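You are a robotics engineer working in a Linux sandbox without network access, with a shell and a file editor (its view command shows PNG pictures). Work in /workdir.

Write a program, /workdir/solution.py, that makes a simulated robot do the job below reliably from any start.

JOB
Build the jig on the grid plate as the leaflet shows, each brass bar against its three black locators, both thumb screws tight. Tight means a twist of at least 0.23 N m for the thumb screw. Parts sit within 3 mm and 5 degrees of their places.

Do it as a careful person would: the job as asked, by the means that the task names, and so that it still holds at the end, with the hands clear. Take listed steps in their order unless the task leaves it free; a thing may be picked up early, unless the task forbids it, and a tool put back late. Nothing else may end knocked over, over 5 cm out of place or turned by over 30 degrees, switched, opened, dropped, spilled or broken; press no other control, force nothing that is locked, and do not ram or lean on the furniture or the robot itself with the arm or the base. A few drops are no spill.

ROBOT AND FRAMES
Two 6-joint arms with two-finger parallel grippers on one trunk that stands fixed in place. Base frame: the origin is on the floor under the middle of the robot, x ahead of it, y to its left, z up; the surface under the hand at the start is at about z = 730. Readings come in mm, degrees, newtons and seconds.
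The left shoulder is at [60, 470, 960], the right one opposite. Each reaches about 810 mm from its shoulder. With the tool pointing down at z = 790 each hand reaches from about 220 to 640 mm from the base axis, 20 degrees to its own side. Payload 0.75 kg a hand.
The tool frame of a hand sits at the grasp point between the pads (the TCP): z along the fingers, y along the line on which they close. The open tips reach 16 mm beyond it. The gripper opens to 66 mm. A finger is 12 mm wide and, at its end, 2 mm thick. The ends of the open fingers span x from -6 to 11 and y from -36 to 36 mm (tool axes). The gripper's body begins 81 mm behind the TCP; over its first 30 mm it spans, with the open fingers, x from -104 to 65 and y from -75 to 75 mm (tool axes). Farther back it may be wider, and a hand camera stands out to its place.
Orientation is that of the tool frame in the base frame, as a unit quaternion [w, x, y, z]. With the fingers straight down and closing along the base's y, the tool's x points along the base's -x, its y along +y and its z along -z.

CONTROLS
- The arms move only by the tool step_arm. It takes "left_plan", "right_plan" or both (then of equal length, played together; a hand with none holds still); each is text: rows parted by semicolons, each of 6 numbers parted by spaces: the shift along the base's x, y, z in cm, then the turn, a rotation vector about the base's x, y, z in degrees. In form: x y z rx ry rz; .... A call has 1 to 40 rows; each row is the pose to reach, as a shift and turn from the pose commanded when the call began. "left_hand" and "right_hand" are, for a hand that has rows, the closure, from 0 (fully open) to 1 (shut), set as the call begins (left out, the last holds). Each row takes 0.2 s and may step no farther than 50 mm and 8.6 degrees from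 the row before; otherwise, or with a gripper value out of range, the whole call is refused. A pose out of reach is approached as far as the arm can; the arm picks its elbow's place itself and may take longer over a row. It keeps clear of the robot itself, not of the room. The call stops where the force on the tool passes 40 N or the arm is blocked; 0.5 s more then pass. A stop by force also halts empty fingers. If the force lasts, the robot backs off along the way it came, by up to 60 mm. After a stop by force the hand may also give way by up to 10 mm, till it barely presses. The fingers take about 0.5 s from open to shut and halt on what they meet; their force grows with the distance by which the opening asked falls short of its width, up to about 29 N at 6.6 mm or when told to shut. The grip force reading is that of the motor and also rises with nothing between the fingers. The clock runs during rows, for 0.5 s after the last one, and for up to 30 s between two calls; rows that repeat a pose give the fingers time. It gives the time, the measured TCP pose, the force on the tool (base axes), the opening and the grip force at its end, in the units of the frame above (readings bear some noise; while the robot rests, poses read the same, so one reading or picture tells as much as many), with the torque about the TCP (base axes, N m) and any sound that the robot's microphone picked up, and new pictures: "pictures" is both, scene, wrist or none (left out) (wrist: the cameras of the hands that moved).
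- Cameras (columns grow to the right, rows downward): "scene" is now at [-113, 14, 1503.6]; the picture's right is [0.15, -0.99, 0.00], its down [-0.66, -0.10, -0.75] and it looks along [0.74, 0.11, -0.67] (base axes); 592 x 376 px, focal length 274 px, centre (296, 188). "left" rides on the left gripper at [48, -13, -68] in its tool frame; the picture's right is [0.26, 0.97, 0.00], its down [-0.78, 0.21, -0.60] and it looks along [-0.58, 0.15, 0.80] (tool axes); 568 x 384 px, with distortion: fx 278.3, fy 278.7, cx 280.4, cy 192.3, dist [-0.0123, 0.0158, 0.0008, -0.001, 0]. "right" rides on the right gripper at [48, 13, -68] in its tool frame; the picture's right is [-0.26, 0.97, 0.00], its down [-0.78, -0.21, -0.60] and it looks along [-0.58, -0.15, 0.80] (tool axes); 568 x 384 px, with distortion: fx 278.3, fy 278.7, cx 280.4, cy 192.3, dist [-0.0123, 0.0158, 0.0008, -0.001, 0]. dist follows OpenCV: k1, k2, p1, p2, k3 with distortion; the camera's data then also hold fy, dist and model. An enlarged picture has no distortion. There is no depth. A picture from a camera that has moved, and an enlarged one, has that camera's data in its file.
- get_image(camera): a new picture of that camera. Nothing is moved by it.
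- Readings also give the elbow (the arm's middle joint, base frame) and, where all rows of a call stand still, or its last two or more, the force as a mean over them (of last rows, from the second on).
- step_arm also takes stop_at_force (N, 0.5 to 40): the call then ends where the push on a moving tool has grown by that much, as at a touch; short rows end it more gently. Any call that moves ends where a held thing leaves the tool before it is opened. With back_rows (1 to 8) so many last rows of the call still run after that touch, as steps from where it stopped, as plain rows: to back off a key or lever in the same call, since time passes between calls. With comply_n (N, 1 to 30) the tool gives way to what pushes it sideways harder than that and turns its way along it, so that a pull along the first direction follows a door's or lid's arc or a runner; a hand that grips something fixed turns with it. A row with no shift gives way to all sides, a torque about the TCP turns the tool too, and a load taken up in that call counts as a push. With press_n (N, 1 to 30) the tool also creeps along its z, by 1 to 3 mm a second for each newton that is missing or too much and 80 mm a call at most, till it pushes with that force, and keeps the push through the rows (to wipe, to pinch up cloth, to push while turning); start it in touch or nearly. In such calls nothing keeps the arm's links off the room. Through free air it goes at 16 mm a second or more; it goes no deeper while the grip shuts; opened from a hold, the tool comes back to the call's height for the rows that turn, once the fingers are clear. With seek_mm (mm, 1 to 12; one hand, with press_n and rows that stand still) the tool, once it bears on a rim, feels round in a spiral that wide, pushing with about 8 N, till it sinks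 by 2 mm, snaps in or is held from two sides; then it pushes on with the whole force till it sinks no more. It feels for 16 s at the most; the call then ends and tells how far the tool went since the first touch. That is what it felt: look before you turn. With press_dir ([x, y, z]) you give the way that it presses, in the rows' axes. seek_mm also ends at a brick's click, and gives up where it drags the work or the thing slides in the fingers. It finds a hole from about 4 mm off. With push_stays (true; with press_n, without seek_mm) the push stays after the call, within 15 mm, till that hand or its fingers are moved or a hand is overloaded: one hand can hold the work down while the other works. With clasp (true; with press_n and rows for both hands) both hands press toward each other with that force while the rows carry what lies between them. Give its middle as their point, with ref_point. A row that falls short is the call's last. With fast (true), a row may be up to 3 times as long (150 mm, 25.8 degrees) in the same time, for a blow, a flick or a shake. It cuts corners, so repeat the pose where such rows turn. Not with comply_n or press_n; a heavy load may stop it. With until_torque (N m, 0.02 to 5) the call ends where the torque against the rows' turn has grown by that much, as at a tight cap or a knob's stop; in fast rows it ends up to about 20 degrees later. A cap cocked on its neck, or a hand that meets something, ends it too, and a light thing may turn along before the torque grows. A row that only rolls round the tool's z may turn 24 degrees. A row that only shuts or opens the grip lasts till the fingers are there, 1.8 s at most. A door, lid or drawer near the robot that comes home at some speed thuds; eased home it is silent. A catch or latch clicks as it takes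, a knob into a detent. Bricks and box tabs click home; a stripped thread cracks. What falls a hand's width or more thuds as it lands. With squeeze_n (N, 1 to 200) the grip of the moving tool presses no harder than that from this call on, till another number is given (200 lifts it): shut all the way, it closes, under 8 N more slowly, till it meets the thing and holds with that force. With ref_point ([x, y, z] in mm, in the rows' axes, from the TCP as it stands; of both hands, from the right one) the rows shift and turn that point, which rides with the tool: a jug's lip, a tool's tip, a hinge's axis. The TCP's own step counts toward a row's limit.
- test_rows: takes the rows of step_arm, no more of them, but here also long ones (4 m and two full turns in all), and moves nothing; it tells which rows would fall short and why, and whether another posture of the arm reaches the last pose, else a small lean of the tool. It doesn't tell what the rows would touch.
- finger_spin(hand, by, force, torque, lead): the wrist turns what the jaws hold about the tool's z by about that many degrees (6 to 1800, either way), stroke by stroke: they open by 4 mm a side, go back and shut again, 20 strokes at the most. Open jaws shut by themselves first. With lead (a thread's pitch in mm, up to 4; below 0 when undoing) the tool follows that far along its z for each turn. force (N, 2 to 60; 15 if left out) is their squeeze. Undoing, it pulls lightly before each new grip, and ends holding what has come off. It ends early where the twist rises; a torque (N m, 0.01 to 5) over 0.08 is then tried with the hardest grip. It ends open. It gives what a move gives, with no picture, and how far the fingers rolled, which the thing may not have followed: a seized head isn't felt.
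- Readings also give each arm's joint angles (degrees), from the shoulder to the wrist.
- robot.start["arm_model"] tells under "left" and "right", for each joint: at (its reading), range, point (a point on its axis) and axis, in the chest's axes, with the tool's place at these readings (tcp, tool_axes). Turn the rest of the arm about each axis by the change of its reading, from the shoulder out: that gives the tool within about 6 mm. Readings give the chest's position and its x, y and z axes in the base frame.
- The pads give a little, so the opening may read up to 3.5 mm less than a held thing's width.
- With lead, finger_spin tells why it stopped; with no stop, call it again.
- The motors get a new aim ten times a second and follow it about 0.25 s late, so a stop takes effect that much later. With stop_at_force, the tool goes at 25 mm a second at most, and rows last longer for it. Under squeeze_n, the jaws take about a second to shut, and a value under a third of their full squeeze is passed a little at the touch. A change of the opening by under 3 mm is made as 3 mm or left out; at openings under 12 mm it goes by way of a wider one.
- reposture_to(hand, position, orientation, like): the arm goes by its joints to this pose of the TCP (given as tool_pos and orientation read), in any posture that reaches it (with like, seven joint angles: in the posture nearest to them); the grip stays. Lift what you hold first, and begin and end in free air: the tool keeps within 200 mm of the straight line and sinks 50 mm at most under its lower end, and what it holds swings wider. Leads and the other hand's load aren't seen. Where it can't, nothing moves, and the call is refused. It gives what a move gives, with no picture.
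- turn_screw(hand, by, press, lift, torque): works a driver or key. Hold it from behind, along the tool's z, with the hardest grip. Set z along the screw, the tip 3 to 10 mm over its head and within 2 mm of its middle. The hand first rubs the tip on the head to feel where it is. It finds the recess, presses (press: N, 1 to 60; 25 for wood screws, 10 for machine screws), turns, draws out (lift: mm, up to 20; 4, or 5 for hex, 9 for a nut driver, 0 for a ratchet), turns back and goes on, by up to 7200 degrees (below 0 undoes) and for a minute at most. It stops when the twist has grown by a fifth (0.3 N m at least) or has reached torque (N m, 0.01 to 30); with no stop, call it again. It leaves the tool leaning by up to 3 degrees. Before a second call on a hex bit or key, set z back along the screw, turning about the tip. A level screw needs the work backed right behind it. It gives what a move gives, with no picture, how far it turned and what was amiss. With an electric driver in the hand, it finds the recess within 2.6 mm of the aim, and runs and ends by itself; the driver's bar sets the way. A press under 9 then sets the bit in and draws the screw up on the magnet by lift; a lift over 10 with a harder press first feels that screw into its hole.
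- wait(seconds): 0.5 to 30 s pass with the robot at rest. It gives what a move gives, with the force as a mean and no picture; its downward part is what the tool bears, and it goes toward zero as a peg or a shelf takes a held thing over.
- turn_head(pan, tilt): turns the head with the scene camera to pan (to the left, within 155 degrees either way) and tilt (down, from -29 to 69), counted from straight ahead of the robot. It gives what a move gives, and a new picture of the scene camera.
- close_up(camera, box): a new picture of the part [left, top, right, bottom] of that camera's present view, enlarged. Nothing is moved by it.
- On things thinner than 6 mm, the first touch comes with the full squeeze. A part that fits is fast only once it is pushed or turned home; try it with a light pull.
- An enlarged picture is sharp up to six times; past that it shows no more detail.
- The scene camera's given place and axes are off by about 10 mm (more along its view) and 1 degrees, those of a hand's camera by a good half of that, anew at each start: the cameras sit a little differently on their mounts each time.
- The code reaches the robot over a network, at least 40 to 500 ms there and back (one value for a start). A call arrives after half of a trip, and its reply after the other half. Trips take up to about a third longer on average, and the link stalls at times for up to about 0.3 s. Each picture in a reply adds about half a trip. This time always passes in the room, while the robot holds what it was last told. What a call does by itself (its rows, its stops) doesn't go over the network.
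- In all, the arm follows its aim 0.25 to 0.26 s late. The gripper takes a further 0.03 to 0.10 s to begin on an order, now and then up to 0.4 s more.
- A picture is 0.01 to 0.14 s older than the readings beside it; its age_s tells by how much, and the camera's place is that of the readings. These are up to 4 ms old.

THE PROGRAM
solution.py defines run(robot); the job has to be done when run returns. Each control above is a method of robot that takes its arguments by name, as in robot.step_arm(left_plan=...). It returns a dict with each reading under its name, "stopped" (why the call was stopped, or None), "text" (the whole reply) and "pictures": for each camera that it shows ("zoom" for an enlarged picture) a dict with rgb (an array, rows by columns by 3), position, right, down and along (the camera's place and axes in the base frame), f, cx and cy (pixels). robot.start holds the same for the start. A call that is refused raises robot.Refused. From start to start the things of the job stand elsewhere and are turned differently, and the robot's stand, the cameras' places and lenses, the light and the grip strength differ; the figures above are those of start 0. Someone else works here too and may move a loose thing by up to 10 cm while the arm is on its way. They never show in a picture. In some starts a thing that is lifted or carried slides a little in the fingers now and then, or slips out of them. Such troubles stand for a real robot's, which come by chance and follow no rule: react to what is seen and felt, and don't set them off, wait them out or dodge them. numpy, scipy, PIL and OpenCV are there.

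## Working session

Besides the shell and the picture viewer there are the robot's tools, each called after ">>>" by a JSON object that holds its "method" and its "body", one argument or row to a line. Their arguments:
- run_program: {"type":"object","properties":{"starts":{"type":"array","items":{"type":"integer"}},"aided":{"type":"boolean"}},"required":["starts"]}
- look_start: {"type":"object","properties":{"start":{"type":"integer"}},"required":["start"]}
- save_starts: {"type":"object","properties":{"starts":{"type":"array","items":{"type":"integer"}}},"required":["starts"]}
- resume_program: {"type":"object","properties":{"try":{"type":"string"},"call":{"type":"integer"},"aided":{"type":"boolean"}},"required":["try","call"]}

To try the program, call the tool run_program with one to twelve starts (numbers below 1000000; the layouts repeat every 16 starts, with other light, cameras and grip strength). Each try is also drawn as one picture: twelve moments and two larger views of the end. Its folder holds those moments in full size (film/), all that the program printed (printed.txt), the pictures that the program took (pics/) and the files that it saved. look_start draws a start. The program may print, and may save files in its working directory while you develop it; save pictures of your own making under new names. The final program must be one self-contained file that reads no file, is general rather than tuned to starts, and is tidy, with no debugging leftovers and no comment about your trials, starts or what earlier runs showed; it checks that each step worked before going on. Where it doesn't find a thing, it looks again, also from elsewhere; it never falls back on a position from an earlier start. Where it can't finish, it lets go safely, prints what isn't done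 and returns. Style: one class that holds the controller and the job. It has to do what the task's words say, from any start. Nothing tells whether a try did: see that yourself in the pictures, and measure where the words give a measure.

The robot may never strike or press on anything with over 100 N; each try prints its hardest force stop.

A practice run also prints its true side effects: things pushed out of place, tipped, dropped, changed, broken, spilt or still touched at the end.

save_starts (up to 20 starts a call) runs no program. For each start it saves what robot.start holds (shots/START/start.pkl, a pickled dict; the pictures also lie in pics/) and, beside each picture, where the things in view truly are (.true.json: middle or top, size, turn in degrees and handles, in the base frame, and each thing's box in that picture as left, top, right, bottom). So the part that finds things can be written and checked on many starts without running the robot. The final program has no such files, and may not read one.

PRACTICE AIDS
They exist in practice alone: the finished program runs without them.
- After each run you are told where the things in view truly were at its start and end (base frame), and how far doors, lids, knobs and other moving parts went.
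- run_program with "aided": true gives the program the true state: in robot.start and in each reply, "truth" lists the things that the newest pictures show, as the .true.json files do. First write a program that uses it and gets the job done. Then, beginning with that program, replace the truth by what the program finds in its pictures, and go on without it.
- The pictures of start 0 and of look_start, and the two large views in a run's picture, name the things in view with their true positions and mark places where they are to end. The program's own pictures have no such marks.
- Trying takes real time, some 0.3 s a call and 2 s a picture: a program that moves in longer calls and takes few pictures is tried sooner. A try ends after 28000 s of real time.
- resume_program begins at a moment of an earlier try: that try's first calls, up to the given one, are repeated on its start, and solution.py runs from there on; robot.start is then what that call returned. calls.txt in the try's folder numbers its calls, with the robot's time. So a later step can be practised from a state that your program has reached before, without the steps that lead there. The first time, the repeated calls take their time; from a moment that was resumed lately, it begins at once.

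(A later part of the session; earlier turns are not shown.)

```bash
cd /workdir && cat src/b_shapes.py src/e_grips.py src/f_job.py src/n_plan.py
```

```text
# ---------------------------------------------------------------- shapes

def solid(points, colour, rough=None, skin=None):
    """A convex piece: its corners, bounding planes, points spread over its surface and a ball round it."""
    points = np.array(points, float)
    planes = np.unique(ConvexHull(points if rough is None else rough).equations.round(4) + 0.0, axis=0)
    middle = (points.min(0) + points.max(0)) / 2
    return Record(points=points, planes=planes, colour=colour, skin=skin, middle=middle,
                  radius=length(points - middle).max(), hides=True)


def rings(profile, count):
    angle = np.arange(count) * 2 * np.pi / count
    return np.vstack([np.c_[r * np.cos(angle), r * np.sin(angle), np.full(count, z)] for z, r in profile])


def spread(low, high, pitch):
    return np.linspace(low, high, 2 + int(abs(high - low) / pitch))


def cylinder(diameter, low, high, colour, foot=0.3, top=1.2):
    r = diameter / 2
    skin = np.vstack([rings([(z, r) for z in spread(low, high, 6)], 14), rings([(low, r / 2), (high, r / 2)], 5)])
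    return solid(rings([(low, r - foot), (low + foot, r), (high - top, r), (high, r - top)], 48), colour,
                 rings([(low, r), (high, r)], 18), skin)


def sphere(diameter, height, colour):
    def points(count):
        angle = np.linspace(0.15, np.pi - 0.15, count // 2)
        return rings(np.c_[height + np.cos(angle) * diameter / 2, np.sin(angle) * diameter / 2], count)
    return solid(points(32), colour, points(12), points(10))


def shell(x, y, z, pitch):
    """Points on the faces of a box."""
    points = np.transpose(mesh(*(spread(*span, pitch) for span in (x, y, z))))
    return points[((points == points.min(0)) | (points == points.max(0))).any(1)]


def box(x, y, z, colour, pitch=None):
    return solid(np.transpose(mesh(x, y, z)), colour, skin=pitch and shell(x, y, z, pitch))


def peg(diameter, height, colour, *extra):
    return [cylinder(diameter, 0, height, colour), cylinder(9.8, -PIN, 0.4, "steel", 1.0, 0.1), *extra]


def part_kind(name, count, pieces, width, is_round=True):
    """A kind of part. The jaws take its first piece, of that width; the ends of that piece are drawn too."""
    body, skin = pieces[0], np.vstack([piece.skin for piece in pieces])
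    low, high = body.skin[:, 2].min(), body.skin[:, 2].max()
    ends = [body.points[abs(body.points[:, 2] - end) < 1.6] for end in (low, high)]
    ends = [Record(points=end, colour=body.colour, hides=False) for end in ends]
    volumes = [ConvexHull(piece.points).volume for piece in pieces]
    return Record(name=name, count=count, pieces=pieces, drawn=pieces + ends, width=width, is_round=is_round,
                  skin=skin, low=low, high=high, foot=skin[:, 2].min(), middle=body.middle, colour=body.colour,
                  radius=length(skin - body.middle).max(), hover=max(40, 25 - skin[:, 2].min()),
                  balance=np.average([piece.middle for piece in pieces], 0, volumes))


PIN = 12.0
STRAP_CORNERS = [(x * end, y, z) for end in (-1, 1) for y in (-12, 12) for x, z in ((40, 0), (40, 7.5), (30, 12))]
BAR = part_kind("brass bar", 2, [box((-50, 50), (-16, 16), (0, 16), "brass", 7)], 32, False)
STRAP = part_kind("strap", 2, [solid(STRAP_CORNERS, "orange", skin=shell((-40, 40), (-12, 12), (0, 12), 7))],
                  24, False)
STRAP.drawn += [Record(points=rings([(z, 4.5)], 32), colour="hole", hides=False) for z in (0, 12)]
PAD = part_kind("pad", 4, peg(22, 12, "blue"), 22)
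POST = part_kind("heel post", 2, peg(20, 28, "green"), 20)
RED_PIN = part_kind("red pin", 1, peg(18, 40, "red"), 18)
BALL = part_kind("datum ball", 1, peg(20, 14, "brass", cylinder(7.5, 13.6, 22, "steel", 0.1, 0.1),
                                      sphere(16, 28, "steel")), 20)
LOCATOR = part_kind("locator", 6, peg(28, 26, "black"), 28)
SCREW = part_kind("thumb screw", 2, [cylinder(30.2, 6, 20, "steel", 0.7, 1.5),
                                     cylinder(7.5, -46, 0.4, "steel", 0.8, 0.1),
                                     cylinder(16, 0, 6.4, "steel", 0.3, 0.1)], 30)
SCREW.drawn += [Record(points=rings([(SCREW.high, 13.6)], 48), colour="steel", hides=False)]
KINDS = [BAR, STRAP, PAD, POST, RED_PIN, BALL, LOCATOR, SCREW]

TABLE_TOP, BOARD_TOP, RACK_TOP, BLOCK_TOP = -32.0, -20.0, -6.0, 11.0
FIXTURES = [box((-400, 420), (-700, 700), (-90, TABLE_TOP), "table"),
            box((-99, 221), (-400, 400), (-60, BOARD_TOP), "wood"),
            box((-85, 85), (-145, 145), (-60, 0), "grey"),
            box((228, 330), (-230, 230), (-60, 300), "leaflet")]
for _side in (-1, 1):
    FIXTURES += [box((-81, -41), (170 * _side, 390 * _side), (-60, RACK_TOP), "white"),
                 box((-19, 21), (170 * _side, 330 * _side), (-60, RACK_TOP), "white"),
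                 box((-19, 21), (350 * _side, 390 * _side), (-60, BLOCK_TOP), "white"),
                 box((-93, -66), (126 * _side, 153 * _side), (-60, -12), "black"),
                 box((66, 93), (126 * _side, 153 * _side), (-60, -12), "black")]
STRIPE = box((-87, -72), (-112, 112), (-16, 1), "red")
PLATE_HOLES = np.transpose(mesh(np.arange(-2, 3) * 30.0, np.arange(-4, 5) * 30.0, [0]))
RACK_HOLES = np.array([(x, y * side, RACK_TOP) for side in (-1, 1) for x, count in ((-61, 4), (1, 3))
                       for y in 190 + 60 * np.arange(count)])
BLOCK_HOLES = np.array([(1, 370 * side, BLOCK_TOP) for side in (-1, 1)])
HOLES = np.vstack([PLATE_HOLES, RACK_HOLES])
RINGED_HOLES = {"blue": np.transpose(mesh([-30, 30], [-60, 60], [0])), "brass": np.transpose(mesh([0], [-90, 90], [0]))}
SCREW_SEATS = np.vstack([BLOCK_HOLES + 15 * Z, HOLES + 32 * Z, RINGED_HOLES["brass"] + 42 * Z])
BORES = HOLES - 0.6 * Z  # where the holes look dark, below their chamfers
ORIGIN = np.eye(4)

# Sections of a finger: z in the tool frame, its span along x, and along y from the jaw's place outward.
FINGER = [(16, (-1.7, 8.2), (0.1, 1.6)), (-12, (-11.6, 13.8), (2.9, 14.1)), (-30, (-18, 18), (4.7, 22)),
          (-81, (-32, 30), (4.7, 40))]
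KNUCKLE = [(-27, (8, 24), (2, 30)), (-48, (8, 31), (2, 32))]


def finger_pieces(opening, sections=FINGER):
    return [solid([(x, side * (opening / 2 + y), z) for z, xs, ys in pair for x in xs for y in ys], "finger")
            for pair in zip(sections, sections[1:]) for side in (-1, 1)]


HAND_BODY = np.vstack([shell((-22, 22), (-75, 75), (-105, -81), 16), shell((-32, 32), (-40, 40), (-200, -81), 24),
                       shell((-104, -40), (-24, 24), (-145, -101), 16),
                       carry(frame(spin(1, -36 * DEG), (54, 0, -77)), shell((-12, 12), (-28, 28), (-13, 11), 10))])


def finger_points(opening):
    """Points on the faces of both fingers."""
    points = []
    for sections, pitch in ((FINGER[:2], 5), (FINGER[1:], 12), (KNUCKLE, 12)):
        table = np.array([(z, *xs, *ys) for z, xs, ys in sections])[::-1]
        for z in spread(table[0, 0], table[-1, 0], pitch):
            x0, x1, y0, y1 = (np.interp(z, table[:, 0], column) for column in table.T[1:])
            points.append(np.transpose(mesh([x0, (x0 + x1) / 2, x1], [y0 + opening / 2, y1 + opening / 2], [z])))
    return np.vstack([np.vstack(points), np.vstack(points) * [1, -1, 1]])


def distance(points, bodies, far=30.0):
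    """From each point to the nearest of the bodies (pieces and pose), at most far; below 0 inside."""
    flat = points.reshape(-1, 3)
    nearest, low, high = np.full(len(flat), far), flat.min(0) - far, flat.max(0) + far
    for pieces, pose in bodies:
        for piece in pieces:
            corners = carry(pose, piece.points)
            first, last = corners.min(0), corners.max(0)
            if (first < high).all() and (last > low).all():
                near = np.flatnonzero(flat[:, 2] < last[2] + far)
                for axis in (0, 1):
                    along = flat[near, axis]
                    near = near[(along > first[axis] - far) & (along < last[axis] + far)]
                planes = piece.planes @ inverse(pose)
                gaps = (planes[:, :3] @ flat[near].T + planes[:, 3:]).max(0)
                nearest[near] = np.minimum(nearest[near], gaps)
    return nearest.reshape(points.shape[:-1])


def cast(eye, ways, pieces, pose, grow=0.0):
    """How far rays from the eye go till they meet a piece, which one (-1 for none) and its normal there."""
    start, ways = (eye - pose[:3, 3]) @ pose[:3, :3], ways @ pose[:3, :3]
    depth, which, normals = np.full(len(ways), np.inf), np.full(len(ways), -1), np.zeros(ways.shape)
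    for index, piece in enumerate(pieces):
        toward = piece.middle - start
        near = np.flatnonzero(toward @ toward - (ways @ toward) ** 2 < (piece.radius + 2 * grow + 0.1) ** 2)
        rate = piece.planes[:, :3] @ ways[near].T + 1e-12
        reach = (grow - piece.planes[:, :3] @ start - piece.planes[:, 3])[:, None] / rate
        entries = np.where(rate < 0, reach, 0)
        enter, leave = entries.max(0), np.where(rate > 0, reach, np.inf).min(0)
        hit = (enter < leave) & (enter < depth[near])
        depth[near[hit]], which[near[hit]] = enter[hit], index
        normals[near[hit]] = piece.planes[entries[:, hit].argmax(0), :3]
    return depth, which, normals @ pose[:3, :3].T


def hidden(eye, points, bodies, grow=0.0):
    """Which points the bodies, grown by some millimetres, hide from the eye."""
    covered, ways, span = np.zeros(len(points), bool), unit(points - eye), length(points - eye)
    for pieces, pose in bodies:
        covered |= cast(eye, ways, pieces, pose, grow)[0] < span - 0.7 - 2 * grow
    return covered


# ---------------------------------------------------------------- holds

PINCH = np.array([3, 0, 9.0])


def spins(kind):
    """The turns about its own z that leave a part looking the same."""
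    return frame(spin(2, np.arange(0, 360, 10 if kind.is_round else 180) * DEG))


def upper_side(part):
    """By how many quarter turns a long part is rolled over."""
    return 0 if part.kind.is_round else round(np.arccos(np.clip(part.pose[2, 2], -1, 1)) / (90 * DEG))


def span(kind, hold):
    """How wide the part is between the jaws."""
    return kind.width if kind.is_round or abs(hold[2, 1]) < 0.7 else kind.high


@cache
def grips(name, side=0):
    """Poses of the tool in the frame of a part, with the PINCH point in it, and how poorly each holds."""
    kind = next(kind for kind in KINDS if kind.name == name)
    if kind.is_round:
        tilts = np.r_[np.arange(-170, -60, 10), np.arange(-60, 60, 5), np.arange(60, 181, 10)] * DEG
        tilt, place, back = mesh(tilts, np.arange(kind.high, kind.low - 1, -max(2, kind.high / 8)), [0, 2.5])
        tilt, place, back = (values[(back == 0) | (abs(np.sin(tilt)) > 0.5)] for values in (tilt, place, back))
        poses = pointing(np.outer(place, Z), 0, tilt) @ frame(origin=-PINCH - np.outer(back, Z))
        face = np.outer(np.arange(kind.low + 0.25, kind.high - 1, 0.5), Z)
        enough, cost = 26, 2.0 * (tilt < 0) * (tilt > -70 * DEG) + ((place - kind.middle[2]) / 20) ** 2 + 0.3 * back
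    else:
        upright, top = frame(spin(0, -side * 90 * DEG), kind.middle), (kind.width if side == 1 else kind.high) / 2
        tilt, place, height = mesh(np.arange(-55, 56, 5) * DEG, np.arange(-32, 33, 4), top - np.arange(0, 7, 2))
        poses = upright @ pointing(np.outer(place, X) + np.outer(height, Z), 0, tilt) @ frame(origin=-PINCH)
        face = carry(upright, np.transpose(mesh(np.arange(-35, 36), [0], np.arange(0.5 - top, top))))
        enough, cost = 130, (place / (9 if kind is BAR else 20)) ** 2 + 1.0 * (tilt < 0)
    x, _, z = np.moveaxis(carry(inverse(poses), face), -1, 0)
    on_pad = (z < 16) & (z > -4) & (abs(x - 3) < 5 + 0.2 * (16 - z))
    share = np.minimum(on_pad.sum(1) / enough, 1)
    usable = (share > 0.4) & (cost < 9)
    return poses[usable], (cost + 6 * (1 - share) ** 2)[usable]


def lies_at(part, pose, within, angle):
    """Whether the part has that pose, or one that looks the same."""
    turn = pose[:3, :3].T @ part.pose[:3, :3]
    upright = turn[2, 2] > np.cos(angle)
    aligned = part.kind.is_round or abs(turn[0, 0]) > np.cos(angle)
    return upright and aligned and length(part.pose[:3, 3] - pose[:3, 3]) < within


def touching(kind, turn, spot):
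    """The pose of a part, so turned, with its middle over the spot and its lowest point level with it."""
    return frame(turn, spot - turn @ kind.middle - ((kind.skin - kind.middle) @ turn[2]).min() * Z)


def resting_poses(kind, spot, side=0):
    """Ways to put a part down at a spot, each with the risk that it doesn't stay so.

    A long part that is rolled over is left leaning on an edge, from where it falls the right way up.
    """
    if kind.is_round:
        lean, stance = spin(1, (77 if kind is SCREW else 90) * DEG), "askew"
    else:
        lean, stance = [(np.eye(3), "level"), (spin(0, 52 * DEG), "falling"), (spin(1, 76 * DEG), "falling")][side]
    turns = [(spin(2, yaw) @ lean, stance, 1.0) for yaw in np.arange(0, 180 if stance == "level" else 360, 30) * DEG]
    if kind.is_round and kind is not SCREW:
        turns.append((np.eye(3), "level", 1.5))
    return [Record(pose=touching(kind, turn, spot), stance=stance, risk=risk) for turn, stance, risk in turns]


# ---------------------------------------------------------------- the leaflet

TIGHT = 0.23  # N m


def leaflet_steps():
    """The places of the parts, step by step; within a step, those farthest from the robot come first."""
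    def slots(kind, x, y, z=0, yaw=0):
        return [Record(kind=kind, pose=frame(spin(2, yaw), (x, side * y, z)), part=None, done=False, failures=0,
                       stance="seated" if kind.is_round else "level") for side in ((1, -1) if y else (1,))]
    return [slots(PAD, 30, 60) + slots(PAD, -30, 60),
            slots(LOCATOR, 60, 60) + slots(LOCATOR, 30, 30) + slots(LOCATOR, -30, 30),
            slots(RED_PIN, 60, 0) + slots(BALL, -60, 0) + slots(POST, 0, 120),
            slots(BAR, -4, 60, 12), slots(STRAP, 0, 90, 28, np.pi / 2), slots(SCREW, 0, 90, 40)]


def leeway(slot):
    """By how much shift and turn a part may seem to miss the slot; a round one is centred by its hole."""
    return (4.5, 8 * DEG) if slot.kind.is_round else (min(2.3 + 0.1 * slot.failures, 3), 4 * DEG)

    # ------------------------------------------------------------ planning

    def obstacles(self, *but):
        """Everything that the hand must keep clear of."""
        return [(FIXTURES, ORIGIN), self.deck] + [(part.kind.pieces, part.pose) for part in self.parts
                                                  if not any(part is other for other in but)]

    def reach_cost(self, arm, tools, hover, stay, slack=0.0):
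        """How awkward these tool poses and the ones above them are; infinite where out of reach."""
        low, high = (self.joints_for(arm, shifted(tools, rise * Z)) for rise in (0, hover))
        room = np.minimum(self.joint_room(arm, low), self.joint_room(arm, high))
        cost = 2.5 * ramp(room, 19 * DEG, 0) ** 2 + 4 * ramp(room, 5 * DEG, 0)
        cost += stay * ramp(abs(high - arm.q).max(-1), 0, 40 * DEG)
        if arm.barred:
            cost += 8 * ramp(abs(low[..., None, :3] - np.array(arm.barred)[:, :3]).max(-1).min(-1), 9 * DEG, 4 * DEG)
        return np.where((room > max(2 - slack, 0.7) * DEG) & (abs(high - low).max(-1) < 40 * DEG), cost, np.inf)

    def rate_holds(self, arm, kind, pose, holds, obstacles, stay=0.0, slack=0.0):
        """For each hold on a part in this pose: its cost, the best tool pose for it and the opening."""
        tools = pose @ spins(kind) @ holds[:, None]
        cost, opening = 12 * tools[..., 2, 1] ** 2, np.zeros(tools.shape[:2])
        cost[(tools[..., 2, 2] > 0.04 * slack - 0.4) | (cost > 4 + slack)] = np.inf
        free = np.isfinite(cost)
        cost[free] += self.reach_cost(arm, tools[free], kind.hover, stay, slack)
        free = np.isfinite(cost)
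        if free.any():
            gap = distance(carry(tools[free], HAND_BODY), obstacles, 16.0).min(1)
            cost[free] += np.where(gap > 3 - slack, (1 - gap / 16) ** 2 * 4, np.inf)
            free = np.isfinite(cost)
        if free.any():
            width, plays = span(kind, holds[0]), np.array([18, 12, 7])
            gaps = [distance(carry(tools[free], finger_points(width + play)), obstacles, 5.0).min(1)
                    for play in (*plays, 0)]
            gaps = np.minimum(gaps[:-1], gaps[-1])
            costs = np.where(gaps > 0.3 - slack, (1 - gaps / 5) ** 2 * 3, np.inf) + np.array([[0], [0.3], [1.5]])
            cost[free] += costs.min(0)
            opening[free] = width + plays[costs.argmin(0)]
        best = np.arange(len(holds)), cost.argmin(1)
        return Record(cost=cost[best], tool=tools[best], opening=opening[best])

    def free_spots(self, part):
        """Places on the table before the board with room to put the part down, left, middle and right."""
        spots = np.transpose(mesh(np.arange(-230, -139, 15), np.arange(-390, 391, 15), [TABLE_TOP]))
        room = distance(spots + 6 * Z, [(FIXTURES[1:], ORIGIN)] + self.obstacles(part)[1:], 75.0)
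        return [spots[np.argmax(room - 0.1 * length(spots[:, :2] - [-160, y]))] for y in (-260, 0, 260)]

    def plan_move(self, part, goal, rests, stay=0.0, slack=0.0):
        """The first hold of the cheapest way to bring the part to the goal, putting it down between if need be.

        The places for that are rated once and kept in the dict rests.
        """
        kind, side, obstacles = part.kind, upper_side(part), self.obstacles(part)
        holds, weakness = grips(kind.name, side)

        def rated(place, stay, slack):
            place.rates = [self.rate_holds(arm, kind, place.pose, holds, obstacles, stay, slack) for arm in self.arms]
            return place

        places = [rated(Record(pose=part.pose), stay, slack), rated(goal, 0, slack)]
        if not any(np.isfinite(rate.cost).any() for rate in places[0].rates):
            return None
        for detour in (False, True):
            if detour:
                if side not in rests:
                    rests[side] = [rated(rest, 0, 1 if side else -0.8) for spot in self.free_spots(part)
                                   for rest in resting_poses(kind, spot, side)]
                places += [rest for rest in rests[side] if not lies_at(part, rest.pose, 30, 15 * DEG)]
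            costs = np.array([[rate.cost for rate in place.rates] for place in places])
            moves = (costs[:, None] + costs + weakness).reshape(len(places), len(places), -1)
            legs = moves.min(2) + [0, 0, *(3 + place.risk for place in places[2:])]
            onward = dijkstra(np.where(np.isfinite(legs), legs + 0.01, 0).T, indices=1)
            if side:
                onward[2:] = 0
            first = 1 + np.argmin((legs[0] + onward)[1:])
            total = legs[0, first] + onward[first]
            if total < (np.inf if detour else 9 + stay):
                which, hold = divmod(moves[0, first].argmin(), len(holds))
                rate = places[0].rates[which]
                return Record(arm=self.arms[which], cost=total, tool=rate.tool[hold], opening=rate.opening[hold],
                              goal=places[first])
        return None

    def plan_turn(self, part, stay=0.0, slack=0.0):
        """A hold askew to a long part that lies out of reach: shutting the jaws turns it to where it can be taken."""
        if part.kind.is_round:
            return None
        kind, obstacles, plans = part.kind, self.obstacles(part), []
        holds, weakness = grips(kind.name, upper_side(part))
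        places = carry(holds, [PINCH])[:, 0, 0].round()
        angles = np.outer([-1, 1], [15, 25, 33, 40, 45, 50, 55]).ravel() * DEG
        for angle, place in zip(*mesh(angles, np.intersect1d(places, [-32, -24, -12, 0, 12, 24, 32]))):
            about = frame(origin=kind.middle + place * X)
            turned = nudged(part.pose @ about, np.r_[0, 0, 0, angle * Z]) @ inverse(about)
            central, pivot = abs(places) == abs(place), (part.pose @ about)[:3, 3]
            crowded = ramp(distance(carry(turned, kind.skin) + 3 * Z, obstacles).min(), 2, -10)
            overrun = ramp(abs(place) + 40 * abs(np.sin(angle)) - kind.skin[:, 0].max(), -8, 8)
            for arm in self.arms:
                rate = self.rate_holds(arm, kind, turned, holds[central], obstacles, stay, slack)
                fingers = carry(rate.tool, finger_points(66))
                gap = distance(fingers, obstacles, 6.0).min(1)
                straddle = distance(fingers, [(kind.pieces, part.pose)], 6.0).min(1)
                cost = rate.cost + weakness[central] + 8 * crowded + 4 * overrun + 3 * ramp(straddle, 6, 0) ** 2
                cost[(gap < 0.3) | (straddle < 1.5) | (length(carry(rate.tool, [PINCH])[:, 0] - pivot) > 20)] = np.inf
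                plans.append(Record(arm=arm, cost=cost.min(), tool=rate.tool[cost.argmin()], opening=66, goal=None,
                                    turned=turned))
        plan = min(plans, key=lambda plan: plan.cost)
        return plan if np.isfinite(plan.cost) else None

    def vantage(self, spot, bearing):
        """An arm and a posture in which its camera looks down on the spot, a little from that bearing."""
        azimuths, tilts = mesh(np.arange(0, 360, 15) * DEG, np.arange(-48, 49, 8) * DEG)
        tools = pointing(spot, azimuths, tilts) @ frame(origin=(42, 0, -125))
        gaps = distance(carry(tools, np.vstack([HAND_BODY, finger_points(66)])), self.obstacles()).min(1)
        costs = [8 * length(unit((tools @ arm.lens)[:, :3, 3] - spot) - spin(2, bearing) @ spin(1, 15 * DEG) @ Z)
                 + self.reach_cost(arm, tools, 0, 1) + np.where(gaps > 20, 0, np.inf) for arm in self.arms]
        which, best = divmod(np.argmin(costs), len(tools))
        if not np.isfinite(costs[which][best]):
            return None, None
        return self.arms[which], self.joints_for(self.arms[which], tools[best])

    def clear_way(self, arm, goal, rises):
        """The lowest way to a posture that keeps the hand and its load clear, and a pace for it."""
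        points = np.vstack([HAND_BODY, finger_points(arm.opening)]
                           + ([carry(arm.held.in_hand, arm.held.kind.skin)] if arm.held else []))
        obstacles, ways = self.obstacles(arm.held), []
        for rise, tuck in zip(*mesh(rises, [0, 12])):
            lift = np.array([0, -rise - tuck, 1.5 * tuck, 0, 0, 0]) * DEG
            way = [np.minimum(q + lift, JOINT_HIGH) for q in (arm.q, goal)] * bool(rise) + [goal]
            tools = self.tool_at(arm, np.vstack([np.linspace(a, b, 14) for a, b in zip([arm.q] + way, way)]))
            gaps = distance(carry(tools, points), obstacles).min(1)
            ends = np.minimum(*(gaps[k] + 0.15 * length(tools[:, :3, 3] - tools[k, :3, 3]) for k in (0, -1)))
            ways.append(((gaps - np.minimum(ends - 3, 22)).min(), way))
            if ways[-1][0] >= 0:
                return way, 0.6 if arm.held else 1.0
        return max(ways, key=itemgetter(0))[1], 0.6

    def travel(self, arm, goal, **options):
        """Goes to a posture with the other arm out of the way; after a stop, once more, higher and slower."""
        for other in self.arms:
            if other is not arm and abs(other.q - self.PARK).max() > 8 * DEG:
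                self.travel(other, self.PARK)
        try:
            self.swing(arm, *self.clear_way(arm, goal, [0, 4, 8, 13, 20]), **options)
        except Blocked as trouble:
            print(trouble)
            self.swing(arm, self.clear_way(arm, goal, [8, 13, 20])[0], 0.4, **options)
```

```bash
cd /workdir && cat src/m_control.py && cat dev/d.py && ls runs | tail -12
```

```text
class Failed(Exception):
    """A step did not work; the caller may try it again."""


class Blocked(Failed):
    """A move ended early because of the force on the tool."""


MISHAPS = (Failed, ValueError, LookupError, ArithmeticError, cv2.error)


class JigBuilder:
    """Drives the arms, finds the parts and builds the jig."""

    PARK = np.array([-25, -28, 118, 0, 90, -25]) * DEG
    JOINT_STEP = np.array([8, 7, 7, 16, 14, 20]) * DEG
    PROBES = 1.3 * np.array([(0, 0), (0, 0), (1, 0), (-1, 0), (2, 0), (0, 1), (0, -1), (1, 1), (1, -1), (3, 0),
                             (-1, 1), (-1, -1), (-2, 0), (2, 1), (2, -1)])
    LEARNING = np.array([0.5, 0.5, 0.5, 0.3, 0.3, 0.3])
    ERROR_SPREAD = np.r_[np.array([1, 1, 1, 3, 3, 5]) * DEG, 20, 20, 20, np.array([0.5, 0.5, 2]) * DEG,
                         5, 5, 5, [0.4 * DEG] * 3]

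    def __init__(self, robot):
        self.robot = robot
        self.reply = robot.start
        self.arms = [self.make_arm(name, sign) for name, sign in (("left", -1), ("right", 1))]
        self.scene = None
        self.deck = ([box((-400, 170), (-700, 700), (0, 835), "robot")], ORIGIN)
        self.parts = []
        self.steps = leaflet_steps()
        self.strictness = 1.0

    def make_arm(self, name, sign):
        """An arm's state: its model with the errors learnt so far, its last reading and aim, and its load."""
        start = self.robot.start
        shoulder = np.add(start["arm_model"][name]["point"][1], start["chest position"])
        arm = Record(name=name, sign=sign, shoulder=shoulder, mount=frame(origin=shoulder), zero=np.zeros(6),
                     tip=np.eye(4), errors=np.zeros(18), sightings=[], white=None, way=np.zeros(6), held=None,
                     barred=[])
        arm.limits = (np.array(start["arm_model"][name]["range"])[READ_JOINTS] + [0.6, -0.6]).T * DEG
        self.read(arm)
        arm.aim = arm.q + sag_and_friction(sign, arm.q)[0]
        arm.lens = arm.given_lens = inverse(self.tool(arm)) @ camera_pose(start["pictures"][name])
        return arm

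    # ------------------------------------------------------------ moving

    def read(self, arm):
        """Takes the joint angles from the last reply, refined by the tool pose that it gives."""
        q = np.array(self.reply[arm.name + "_joint angles"])[READ_JOINTS] * DEG
        turn = Rotation.from_quat(np.roll(self.reply[arm.name + "_orientation"], -1)).as_matrix()
        miss = twist_to(frame(turn, self.reply[arm.name + "_tool_pos"] - arm.shoulder), forward(arm.sign, q))
        weights = 1 / np.array([0.12] * 3 + [0.001] * 3)
        rows = np.vstack([jacobian(arm.sign, q) * weights[:, None], np.eye(6) / 0.0007])
        arm.q = q + np.linalg.lstsq(rows, np.r_[miss * weights, np.zeros(6)], rcond=None)[0]
        arm.opening = max(self.reply[arm.name + "_gripper_width"], 0.0)

    @staticmethod
    def tool_at(arm, q):
        return arm.mount @ forward(arm.sign, q + arm.zero) @ arm.tip

    def tool(self, arm):
        return self.tool_at(arm, arm.q)

    @staticmethod
    def joints_for(arm, pose):
        return backward(arm.sign, inverse(arm.mount) @ pose @ inverse(arm.tip)) - arm.zero

    @staticmethod
    def joint_room(arm, q):
        """How far the joints are from their limits and from a straight elbow or wrist."""
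        room = np.minimum(np.minimum(q, q + arm.zero) - JOINT_LOW, JOINT_HIGH - q)
        return room.min(-1)

    def send(self, arm, aims, opening=None, **options):
        """Plays joint aims as rows, cut finer where they are too long; says whether all were in reach."""
        start, rows, pending = forward(arm.sign, arm.aim), [arm.aim], list(np.clip(aims, *arm.limits))
        while pending:
            step = twist_to(forward(arm.sign, pending[0]), forward(arm.sign, rows[-1]))
            if length(step[:3]) > 60 or length(step[3:]) > 20 * DEG:
                pending.insert(0, (rows[-1] + pending[0]) / 2)
            else:
                rows.append(pending.pop(0))
                if length(step[:3]) > 49 or length(step[3:]) > 8.4 * DEG:
                    options["fast"] = True
        rows = rows[1:]
        if len(rows) > 40:
            half = len(rows) // 2
            self.send(arm, rows[:half], opening)
            return self.send(arm, rows[half:], **options)
        twists = [twist_to(forward(arm.sign, row), start) / [10, 10, 10, DEG, DEG, DEG] for row in rows]
        options[arm.name + "_plan"] = ";".join(" ".join("%.4f" % value for value in twist) for twist in twists)
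        if opening is not None:
            options[arm.name + "_hand"] = float(np.clip(1 - opening / 66, 0, 1))
        try:
            self.reply = self.robot.step_arm(**options)
        except self.robot.Refused as refusal:
            raise Failed("a move was refused: %s" % refusal)
        self.read(arm)
        arm.aim = rows[-1]
        stopped = self.reply["stopped"]
        whole = not stopped and "out of reach" not in self.reply["text"]
        if not whole:
            arm.aim, arm.way = arm.q + sag_and_friction(arm.sign, arm.q)[0], np.zeros(6)
        if stopped:
            raise (Blocked if "force on the tool" in stopped else Failed)("the %s arm was %s" % (arm.name, stopped))
        if not whole:
            arm.barred.append(rows[-1])
        return whole

    def follow(self, arm, path, wait=0, hold=0, learn=True, **options):
        """Runs through joint postures, the aims leading by sag and friction, with still rows before and after."""
        aims, last = [arm.aim] * wait, arm.q
        for q in path:
            arm.way = np.where(abs(q - last) > 0.01 * DEG, np.sign(q - last), arm.way)
            sag, friction = sag_and_friction(arm.sign, q)
            aims.append(q + sag + arm.way * friction)
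            last = q
        whole = self.send(arm, aims + aims[-1:] * hold, **options)
        if whole and learn:
            arm.aim = arm.aim + self.LEARNING * (arm.q - last)
        return whole

    def swing(self, arm, postures, pace=1.0, **options):
        """Goes through the postures, straight in the joints, starting and ending gently."""
        points = np.vstack([arm.q, *postures])
        fine = np.vstack([np.linspace(a, b, 8, endpoint=False) for a, b in zip(points, points[1:])] + [points[-1]])
        poses = forward(arm.sign, fine)
        steps = np.array([twist_to(b, a) for a, b in zip(poses, poses[1:])])
        rows = [length(steps[:, :3]) / 45, length(steps[:, 3:]) / (13 * DEG),
                (abs(np.diff(fine, axis=0)) / self.JOINT_STEP).max(1)]
        cost = np.r_[0, np.cumsum(np.max(rows, 0) + 1e-6)]
        count = int(cost[-1] / pace + 2.7)
        speed = np.minimum(np.minimum(np.arange(count) + 1, count - np.arange(count)) ** 1.5, 5)
        marks = np.cumsum(speed) / speed.sum() * cost[-1]
        return self.follow(arm, np.transpose([np.interp(marks, cost, joint) for joint in fine.T]), **options)

    def line(self, arm, start, goal):
        """Postures along a straight move of the tool."""
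        twist = twist_to(goal, start)
        count = 1 + int(max(length(twist[:3]) / 12, length(twist[3:]) / (6 * DEG)))
        return self.joints_for(arm, np.array([nudged(start, twist * (i + 1) / count) for i in range(count)]))

    def glide(self, arm, *goals, pace=0.4, **options):
        poses = [self.tool(arm), *goals]
        return self.swing(arm, [self.line(arm, a, b) for a, b in zip(poses, poses[1:])], pace, **options)

    # ------------------------------------------------------------ cameras

    def scene_view(self, region):
        """A sharp picture of the region (world points), pieced together from enlargements."""
        scene = self.scene
        pixels = project(scene, region)
        size = np.array(scene.rgb.shape[1::-1])
        zoom = int(np.clip(round(1050 / scene.f), 2, 6))
        low, high = np.maximum(np.floor(pixels.min(0)), 0), np.minimum(np.ceil(pixels.max(0)), size)
        tile = size // zoom
        counts = np.ceil((high - low) / (tile - 2)).astype(int)
        view = Record(f=scene.f * zoom, centre=(scene.centre - low) * zoom, pose=scene.pose,
                      rgb=np.zeros((*((high - low)[::-1] * zoom).astype(int), 3), np.float32))
        for index in np.transpose(mesh(*map(range, counts))):
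            corner = np.minimum(np.maximum(low + index * (tile - 2) - 1, 0), size - tile)
            reply = self.robot.close_up(camera="scene", box=[int(v) for v in (*corner, *(corner + tile))])
            piece = make_view(reply["pictures"]["zoom"], scene.pose, scene.white)
            scale = view.f / piece.f
            cv2.warpAffine(piece.rgb, np.c_[scale * np.eye(2), view.centre - scale * piece.centre],
                           view.rgb.shape[1::-1], view.rgb, cv2.INTER_LINEAR, cv2.BORDER_TRANSPARENT)
        view.blockers = []
        return view

    def hand_view(self, arm):
        """The hand camera's picture from the last reply."""
        tool = self.tool(arm)
        view = make_view(self.reply["pictures"][arm.name], tool @ arm.lens, 200 if arm.white is None else arm.white)
        view.blockers = [(finger_pieces(arm.opening) + finger_pieces(arm.opening, KNUCKLE), tool)]
        return view

    @staticmethod
    def plate_grey(view):
        spots = PLATE_HOLES + [-15, 0, 0]
        shown = in_picture(view, project(view, spots), 3) & (spots[:, 0] > -60)
        shown &= ~hidden(view.pose[:3, 3], spots, view.blockers, 2.0)
        return np.median(sample(cv2.blur(view.rgb, (3, 3)), project(view, spots[shown])), (0,))

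    def find_plate(self):
        """Finds the hole grid with the scene camera, which from then on stays as it is."""
        region = np.transpose(mesh([250, 830], [-600, 600], [730]))
        for pan, tilt in ((0, 48), (0, 42), (15, 50), (-15, 50)):
            picture = self.robot.turn_head(pan=pan, tilt=tilt)["pictures"]["scene"]
            self.scene = make_view(picture, camera_pose(picture))
            self.scene.white = np.full(3, 200.0)
            view = self.scene_view(region)
            pose = locate_grid(view, 730 - TABLE_TOP)
            if pose is not None:
                break
        else:
            raise Failed("the grid plate was not found")
        plate = view.pose @ inverse(pose)
        to_world = inverse(frame(spin(2, heading(plate[:3, 0])), plate[:3, 3]))
        for arm in self.arms:
            arm.mount = arm.first_mount = to_world @ arm.mount
        view.pose = self.scene.pose = pose
        self.deck = (self.deck[0], to_world)
        grey = self.plate_grey(view)
        self.scene.white *= grey
        view.rgb /= grey
        return view

    def add_sighting(self, arm, view, search=False):
        """Pairs the holes in a hand camera's picture with the grid's and fits the arm's errors anew."""
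        holes = BORES[in_picture(view, project(view, BORES), -80 if search else 0)]
        blobs = hole_blobs(view)
        blobs = blobs[(rays(view, blobs)[:, 2] < -0.1) & (abs(on_level(view, blobs, 0)[:, :2]) < [170, 260]).all(1)]
        if len(blobs) < 8 or len(holes) < 8:
            return False
        start = search_holes(view, blobs) if search else view.pose
        _, used, paired = match_holes(view, blobs, holes, start, (5, 3, 1.5, 1))
        if len(used) < max(8, 0.55 * len(blobs)):
            return False
        arm.sightings.append((arm.q, holes[used], (blobs[paired] - view.centre) / view.f))
        postures = np.array([sighting[0] for sighting in arm.sightings])
        points, seen = (np.vstack([sighting[k] for sighting in arm.sightings]) for k in (1, 2))
        owner = np.concatenate([np.full(len(s[1]), index) for index, s in enumerate(arm.sightings)])
        spread = np.where(owner == owner[-1], 0.3, 1.0)[:, None] / view.f

        def misfit(errors):
            values = errors * self.ERROR_SPREAD
            arm.zero, arm.mount = values[:6], nudged(arm.first_mount, values[6:12])
            arm.lens = inverse(arm.tip) @ nudged(arm.given_lens, values[12:])
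            local = carry(inverse(self.tool_at(arm, postures) @ arm.lens)[owner], points[:, None])[:, 0]
            return np.r_[((local[:, :2] / local[:, 2:] - seen) / spread).ravel(), errors]

        fit = least_squares(misfit, arm.errors, max_nfev=10)
        agrees = abs(fit.x).max() < 5 and fit.fun[:2 * len(owner)].std() < 1.5
        if agrees:
            arm.errors = fit.x
        else:
            arm.sightings.pop()
        misfit(arm.errors)
        return agrees

    def view_plate(self, arm, raised):
        """Sights the plate from several sides, from afar at first; returns the pictures that were of use."""
        outward, pictures = heading(-arm.mount[:3, 3]), []
        looks = [(30, 0, 22, 190), (60, -35, 20, 150), (40, 40, 30, 150), (130, -65, 5, 150), (230, -10, 5, 190),
                 (150, 65, 25, 170), (0, 15, 45, 110), (20, -20, 40, 80), (50, 0, 30, 70)]
        for y, swing, tilt, away in looks:
            tilts = (tilt + np.arange(0, 25, 3)) * DEG
            poses = pointing([-15, -arm.sign * y, 0], outward + arm.sign * swing * DEG, tilts)
            postures = self.joints_for(arm, poses @ frame(origin=(0, 0, -away - raised)))
            postures = postures[self.joint_room(arm, postures) > 4 * DEG]
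            if len(postures) and (len(arm.sightings) >= 3 or away > 140):
                self.travel(arm, postures[0], hold=2, opening=50 if len(pictures) % 2 else 66, pictures="wrist")
                view = self.hand_view(arm)
                if self.add_sighting(arm, view, search=len(arm.sightings) < 3):
                    grey = self.plate_grey(self.hand_view(arm))
                    pictures.append((self.reply["pictures"][arm.name], arm.opening, grey))
        return pictures

    def calibrate(self, arm):
        """Learns the arm's errors from views of the plate, and where its camera sees the fingers."""
        for raised in (0, 30, 60):
            arm.sightings, arm.errors = [], np.zeros(18)
            pictures = self.view_plate(arm, raised)
            if len(pictures) >= 5:
                arm.white = 200 * np.median([grey for _, _, grey in pictures], 0)
                return self.find_fingers(arm, pictures)
        raise Failed("the %s hand's camera does not find the plate" % arm.name)

    def find_fingers(self, arm, pictures):
        """Puts the arm's tool frame where these pictures of its camera show the fingertips."""
        poses = []
        for picture, opening, _ in pictures:
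            view = make_view(picture, arm.lens, arm.white)
            view.blockers = [(finger_pieces(opening, [(z + 4, *rest) for z, *rest in FINGER[1:3]]), ORIGIN)]
            pose, _ = fit_shape(finger_pieces(opening, FINGER[:2]), ORIGIN, view,
                                lambda pose: twist_to(pose, ORIGIN) / ([2] * 3 + [0.2 * DEG] * 3), (9, 6, 3, 2, 2))
            poses.append(twist_to(pose, ORIGIN))
        arm.tip = nudged(ORIGIN, np.median(poses, 0))
        arm.lens = inverse(arm.tip) @ arm.lens

"""logging subclass"""
from h import *
import jig, traceback
class Counter:
    def __init__(s,r,n=0): s.r=r; s.n=n; s.start=r.start; s.Refused=r.Refused
    def __getattr__(s,k):
        f=getattr(s.r,k)
        def g(**kw):
            s.n+=1; return f(**kw)
        return g
LOG=[None]
def log(*a):
    if LOG[0] is None: LOG[0]=open('log.txt','w')
    print(*a,file=LOG[0],flush=True)
def v3(v): return '(%s)'%' '.join('%.1f'%x for x in v)
def jpg(name,im): cv2.imwrite(name+'.jpg',im[...,::-1],[1,88])
class Enough(Exception): pass
ROWS=open('rows.txt','w') if __import__('os').path.basename(sys.argv[0])[:1]!='t' else None
class Dev(JigBuilder):
    verbose=False; limit=2000; most=11
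    def tag(s): return 'c%d t%.0f'%(s.robot.n,s.reply['clock'])
    def force(s,a): return v3(s.reply[a.name+'_contact_force'])
    def look_at(s,arm,part,view):
        s.keep('look',arm,part)
        t=time.process_time(); new=super().look_at(arm,part,view)
        log('  ',s.tag(),'look',ps(new),'d',v3(new.pose[:3,3]-part.pose[:3,3]),'%.1fs'%(time.process_time()-t))
        jpg('k%04d_look'%s.robot.n,draw(view,[new])); return new
    def look_in_hand(s,arm,view):
        s.keep('hand',arm,arm.held); e=arm.held.in_hand; sup=super().look_in_hand(arm,view); t=twist_to(s.tool(arm)@arm.held.in_hand,s.tool(arm)@e)
        k=arm.held.kind; ax=2 if k.is_round else 0
        log('  ',s.tag(),'hand s%.2f'%sup,'w%.1f'%arm.opening,v3(t[:3]),'%.1fdeg'%(np.arccos(min(1,e[:3,ax]@arm.held.in_hand[:3,ax]))/DEG))
        jpg('k%04d_hand'%s.robot.n,draw(view,[Record(kind=k,pose=s.held_pose(arm))])); return sup
    def plan_move(s,part,goal,*a,**k):
        t=time.process_time(); p=super().plan_move(part,goal,*a,**k)
        log('   plan',p and '%s c%.1f tilt%.0f az%.0f op%.0f %s'%(p.arm.name,p.cost,180-tilt(p.tool),heading(p.tool[:3,2])/DEG,p.opening,'direct' if p.goal is goal else 'via '+v3(p.goal.pose[:3,3])+p.goal.stance),'%.1fs'%(time.process_time()-t)); return p
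    def plan_turn(s,part,*a):
        p=super().plan_turn(part,*a); log('   turn',p and '%s c%.1f tilt%.0f az%.0f by%.0f'%(p.arm.name,p.cost,180-tilt(p.tool),heading(p.tool[:3,2])/DEG,twist_to(p.turned,part.pose)[5]/DEG)); return p
    def head_offset(s,arm,slot):
        try: o=super().head_offset(arm,slot)
        finally: jpg('k%04d_head'%s.robot.n,draw(s.hand_view(arm),[slot.part],1))
        log('  ',s.tag(),'head',v3(o)); return o
    def stroke(s,arm,tools,opening,**k):
        t=s.reply['clock']; r=super().stroke(arm,tools,opening,**k); m=twist_to(s.tool(arm),tools[-1])
        if 'pictures' not in k: log('     ',s.tag(),'stroke n%d'%len(tools),'%.1fs'%(s.reply['clock']-t),'Tz',r,'g',s.reply[arm.name+'_gripper_force'],'F',s.force(arm),'miss',v3(m[:3]),'%.1fdeg'%(m[5]/DEG))
        return r
    def send(s,arm,aims,*a,**k):
        if s.reply['clock']>s.limit or sum(x.failures for x in s.slots())>s.most: raise Enough()
        t=s.reply['clock']
        try: r=super().send(arm,aims,*a,**k)
        except Failed as e: log('     ',s.tag(),'STOP',str(e)[:90]); raise
        print(s.robot.n,len(aims),'%.1f'%(s.reply['clock']-t),file=ROWS)
        if not r: log('     ',s.tag(),'REACH')
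        return r
    def in_place(s,slot,view):
        r=super().in_place(slot,view)
        if not r or not slot.kind.is_round: log('      in_place',r,ps(slot.part))
        return r
    def enter(s,arm,pose,mouth):
        n=s.robot.n; super().enter(arm,pose,mouth); log('  ',s.tag(),'entered after',s.robot.n-n)
    def calibrate(s,a):
        super().calibrate(a); log(s.tag(),'calibrated',a.name,len(a.sightings),a.errors.round(1))
    def glide(s,arm,*goals,**k):
        r=super().glide(arm,*goals,**k)
        if s.verbose:
            m=twist_to(s.tool(arm),goals[-1]); log('     ',s.tag(),'glide miss',v3(m[:3]),v3(m[3:]/DEG),'F',s.force(arm),'part',v3(s.held_pose(arm)[:3,3]) if arm.held else '')
        return r
    def survey(s):
        t=time.process_time(); views=[]; old=[Record(**vars(p)) for p in s.parts]; orig=s.scene_view
        s.scene_view=lambda r:(views.append(orig(r)),views[-1])[1]
        s.keep('survey',None,None)
        try: super().survey()
        finally: del s.scene_view
        log(s.tag(),'survey %.1fs'%(time.process_time()-t),len(s.parts))
        for p in s.parts:
            if all(sl.part is not p for sl in s.slots()) and not any(o.kind is p.kind and lies_at(o,p.pose,2,.1) for o in old): log('     ',ps(p))
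        jpg('k%04d_survey'%s.robot.n,draw(views[-1],s.parts,1)); v=views[-1]
        dump(Record(rgb=v.rgb.astype(np.float16),f=v.f,centre=v.centre,pose=v.pose),'v%04d.pkl'%s.robot.n)
        for sl in s.slots():
            if sl.part and not sl.kind.is_round and s.covered(sl): s.in_place(sl,v)
    def fill(s,slot):
        s.save(); log(s.tag(),'FILL',slot.kind.name,v3(slot.pose[:3,3]))
        try: return super().fill(slot)
        except Failed as e: log(s.tag(),'FAILED',e); raise
        except Enough: raise
        except Exception as e: log(s.tag(),'FAILED CRASH',traceback.format_exc()); raise
    def seek(s,kind,near,bearing):
        log('  ',s.tag(),'seek',kind.name,v3(near)); return super().seek(kind,near,bearing)
    def keep(s,what,arm,part):
        dump(({k:v for k,v in vars(s).items() if k not in('robot','view','scene','get_ready','save','scene_view','send','head_offset')},arm,part),'k%04d_%s.pkl'%(s.robot.n,what))
    def save(s):
        dump({k:v for k,v in vars(s).items() if k not in('robot','view','send','head_offset')},'s%d.pkl'%s.robot.n)
def resume(robot,run,n,cls=Dev,f=None):
    b=load(Counter(robot,n),'%s/%s'%(run,f or 's%d.pkl'%n),cls)
    if not hasattr(b,'steps'): b.steps=leaflet_steps()
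    return b
def kept(p):
    d,arm,part=undump('/workdir/runs/'+p); b=JigBuilder.__new__(JigBuilder); vars(b).update(d); return b,arm,part
def full(robot):
    b=Dev(Counter(robot))
    try: b.do_job()
    except Enough: print('ENOUGH')
    finally: fin(b)
def fin(b):
    b.save(); log(b.tag(),'END'); ROWS.flush(); print(b.tag(),'filled',sum(s.done for s in b.slots()),'failures',sum(s.failures for s in b.slots()))
def go_on(robot,run,n):
    b=resume(robot,run,n); b.get_ready=lambda:None; b.save=lambda:dump({k:v for k,v in vars(b).items() if k not in('robot','view','get_ready','save','keep','survey')},'s%d.pkl'%b.robot.n)
    try: b.do_job()
    except Enough: print('ENOUGH')
    finally: fin(b)
class Chaos(Dev):
    """practice only: lets parts go on purpose while carrying, to exercise the recovery"""
    limit=2500; most=45; armed=False
    def hover_over(s,arm,goal,look=True):
        k=arm.held.kind; n=s.drops.get(k.name,0)
        p=.2 if k.is_round and k is not SCREW else .75*(n<3)
        s.armed=look and s.rng.random()<p
        if s.armed: s.drops[k.name]=n+1
        try: return super().hover_over(arm,goal,look)
        finally: s.armed=False
    def send(s,arm,aims,opening=None,**k):
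        if s.armed and arm.held and len(aims)>6:
            s.armed=False; i=int(s.rng.integers(1,len(aims)-3)); aims=list(aims)
            super().send(arm,aims[:i]); log('  ',s.tag(),'DROP',arm.held.kind.name,v3(s.held_pose(arm)[:3,3]))
            super().send(arm,aims[i:i+3],arm.opening+7)
            return super().send(arm,aims[i+3:],0,**k)
        return super().send(arm,aims,opening,**k)
    def tighten(s,slot): s.park()
    def fill(s,slot):
        if slot.failures>7: raise Enough()
        return super().fill(slot)
def chaos(robot):
    b=Chaos(Counter(robot)); b.rng=np.random.default_rng(int(abs(robot.start['left_tool_pos'][0])*10)); b.drops={}
    try: b.do_job()
    except Enough: print('ENOUGH')
    finally: fin(b); print(b.drops)
def far_parts(robot):
    """practice only: just the long parts that need a turn, laid on the bare plate"""
    b=Dev(Counter(robot)); b.verbose=False
    for a in b.arms: b.swing(a,[b.PARK])
    b.find_plate(); b.survey(); ready=[]
    for kind,step in ((BAR,3),(STRAP,4)):
        for slot in b.steps[step]:
            p=max(b.loose_parts(kind),key=lambda p:p.pose[1,3]*np.sign(slot.pose[1,3]),default=None)
            if p is None or p.pose[1,3]*slot.pose[1,3]<0 or b.plan_move(p,slot,{}): continue
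            arm=b.arms[int(slot.pose[1,3]<0)]
            if arm.name not in ready: b.calibrate(arm); ready.append(arm.name)
            slot.pose=shifted(slot.pose,-slot.pose[2,3]*Z); b.lay_bar=b.put_down; b.save=lambda:None; b.keep=lambda *a:None
            for k in range(4):
                try: b.fill(slot); break
                except Failed as e:
                    print(e); slot.failures+=1; b.recover(); b.survey()
                    if slot.part: break
    print(b.tag())
032_start1011
032_start1018
032_start1020
032_start1023
033_start10
033_start1023
033_start15
033_start23
033_start31
033_start47
033_start7
033_start9
```

```bash
cd /workdir && cat runs/033_start15/log.txt | tail -70; cat dev/km.py
```

```text
c15 t7 survey 8.5s 20
      brass bar [105.6 210.3 -19.9] t0 y0 level f0.85 s0.90
      brass bar [ 104.8 -210.   -19.8] t0 y0 level f0.81 s0.89
      strap [172.  276.3 -20. ] t0 y151 level f0.87 s0.88
      strap [ 178.7 -322.5  -20. ] t0 y121 level f0.86 s0.87
      pad [-142.2  324.2  -20. ] t0 y-144 level f0.84 s0.88
      pad [-143.2  212.1  -20. ] t0 y-87 level f0.87 s0.85
      pad [-106.2 -245.   -20. ] t0 y-46 level f0.68 s0.88
      pad [-188.1 -229.3  -20. ] t180 y-67 inverted f0.70 s0.81
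      heel post [-32.5 359.8  -7.4] t13 y1 askew f0.81 s0.88
      heel post [-130.3    4.   -20. ] t0 y-68 level f0.70 s0.87
      red pin [-140.3 -334.1  -20. ] t0 y-64 level f0.68 s0.91
      datum ball [-112.3  115.1  -20. ] t0 y134 level f0.71 s0.78
      locator [  1.7 310.1  -5.4] t0 y-123 seated f0.77 s0.94
      locator [  1.7 250.   -5.4] t0 y174 seated f0.75 s0.94
      locator [  1.7 190.1  -5.4] t0 y95 seated f0.79 s0.89
      locator [-102.6 -293.7  -15.4] t96 y-179 askew f0.68 s0.86
      locator [   1.6 -250.    -5.5] t0 y-54 seated f0.75 s0.92
      locator [-133.9 -191.3  -18.1] t90 y-175 askew f0.62 s0.87
      thumb screw [ -34.2 -402.1  -16.5] t91 y-95 askew f0.75 s0.72
      thumb screw [-70.3 470.1 -18.5] t77 y149 askew f0.45 s0.51
   plan left c0.2 tilt25 az0 op50 direct 0.3s
   plan right c1.2 tilt30 az0 op50 direct 0.2s
   plan left c1.2 tilt40 az-29 op42 direct 0.3s
   plan None 0.1s
c23 t45 calibrated right 8 [-0.1  1.1 -1.1  0.6 -0.9 -0.2 -2.5 -0.   0.4  1.  -0.9 -0.3 -0.4  0.  -1.3 -0.1  2.  -0. ]
c23 t45 FILL strap (0.0 -90.0 0.0)
   plan None 0.1s
   turn None
   plan None 0.1s
   turn right c11.3 tilt55 az-9 by50
   c24 t52 look strap [ 176.2 -324.9  -20. ] t0 y120 level f0.89 s0.84 d (-2.5 -2.4 0.0) 0.8s
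   plan None 0.1s
   turn right c13.2 tilt55 az-9 by50
   c31 t69 look strap [ 184.  -315.   -20.3] t0 y-9 askew f0.81 s0.60 d (15.6 -1.6 -0.3) 0.8s
   plan right c7.4 tilt50 az-9 op42 direct 0.1s
   c32 t72 look strap [ 185.1 -315.9  -20. ] t0 y-10 askew f0.89 s0.75 d (1.1 -0.9 0.2) 0.8s
   plan right c9.5 tilt50 az-10 op42 direct 0.1s
   c38 t84 hand s0.58 w23.4 (1.1 0.8 0.6) 0.7deg
   c39 t90 hand s0.51 w23.4 (-0.3 -1.9 -3.9) 6.3deg
   c44 t99 look strap [  0.3 -93.6  -0.1] t0 y90 level f0.45 s0.58 d (-0.0 -2.8 -0.5) 0.7s
c44 t99 FAILED the strap does not sit in its place
c53 t108 survey 9.1s 20
c53 t108 FILL strap (0.0 -90.0 0.0)
   c53 t108 seek strap (0.6 -92.4 6.1)
   c54 t124 look strap [ 33.  -99.1  13.3] t87 y-90 askew f0.47 s0.55 d (-0.2 -0.1 0.5) 2.9s
   plan None 0.1s
   turn left c1.0 tilt52 az-53 by40
   c55 t136 look strap [ 20.6 -97.2   2.9] t19 y95 askew f0.32 s0.27 d (-12.4 1.8 -10.5) 2.9s
c55 t136 FAILED the strap is not where it was
c64 t148 survey 8.3s 20
      strap [  0.7 -92.4   0. ] t0 y90 level f0.69 s0.87
c64 t148 FILL strap (0.0 -90.0 0.0)
   c64 t148 seek strap (0.7 -92.4 6.0)
   c65 t162 look strap [ -1.9 -92.8   0. ] t0 y90 level f0.24 s0.64 d (0.0 0.0 -0.0) 0.7s
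   c66 t166 look strap [ -1.4 -67.8   0.4] t2 y-90 askew f0.48 s0.60 d (-0.1 0.1 0.5) 0.7s
   c67 t172 look strap [ -1.9 -92.5   0. ] t0 y90 level f0.25 s0.60 d (0.2 -0.0 0.2) 0.7s
   c68 t176 look strap [ -2.4 -92.1   0. ] t0 y90 level f0.71 s0.62 d (0.1 -0.1 -0.1) 0.7s
   c69 t180 look strap [ -2.  -93.1   0. ] t0 y90 level f0.24 s0.63 d (0.0 0.0 -0.0) 0.7s
   c70 t184 look strap [ -1.  -94.8   0.1] t0 y90 level f0.28 s0.64 d (0.0 -0.0 0.0) 0.7s
   c71 t188 look strap [ -2.1 -92.9   0. ] t0 y90 level f0.24 s0.63 d (-0.0 -0.0 -0.0) 0.7s
   c83 t241 look strap [182.4 252.1   9.8] t84 y147 askew f0.90 s0.66 d (0.0 0.0 -0.0) 0.8s
   c84 t246 look strap [219.7 263.5   9.1] t81 y-179 askew f0.55 s0.60 d (0.2 -0.1 0.2) 0.8s
   plan left c14.3 tilt63 az-21 op30 via (-210.9 -12.6 -22.5)falling 4.0s
   c85 t266 look strap [197.9 276.9  21.3] t85 y167 askew f0.69 s0.58 d (-21.9 13.4 12.1) 0.9s
   plan left c17.2 tilt62 az-23 op30 via (-210.9 -12.6 -22.5)falling 0.0s
c90 t276 FAILED the fingers missed the strap
c98 t282 survey 7.7s 20
import sys,glob,cv2,numpy as np
# km.py RUN cols scale call...   montage of k-pictures
run,cols,sc=sys.argv[1],int(sys.argv[2]),float(sys.argv[3]); ims=[]
for c in sys.argv[4:]:
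    r,c=c.split(':') if ':' in c else (run,c)
    for f in sorted(glob.glob('/workdir/runs/%s/k%04d_*.jpg'%(r,int(c)))):
        im=cv2.resize(cv2.imread(f)[::-1,::-1],(int(852*sc),int(576*sc)),interpolation=cv2.INTER_AREA); cv2.putText(im,f.split('/')[-1][1:-4],(3,14),0,.45,(0,255,255),1); ims.append(im)
while len(ims)%cols: ims.append(ims[0]*0)
cv2.imwrite('/workdir/pics/a.png',np.vstack([np.hstack(ims[i:i+cols]) for i in range(0,len(ims),cols)]))
```

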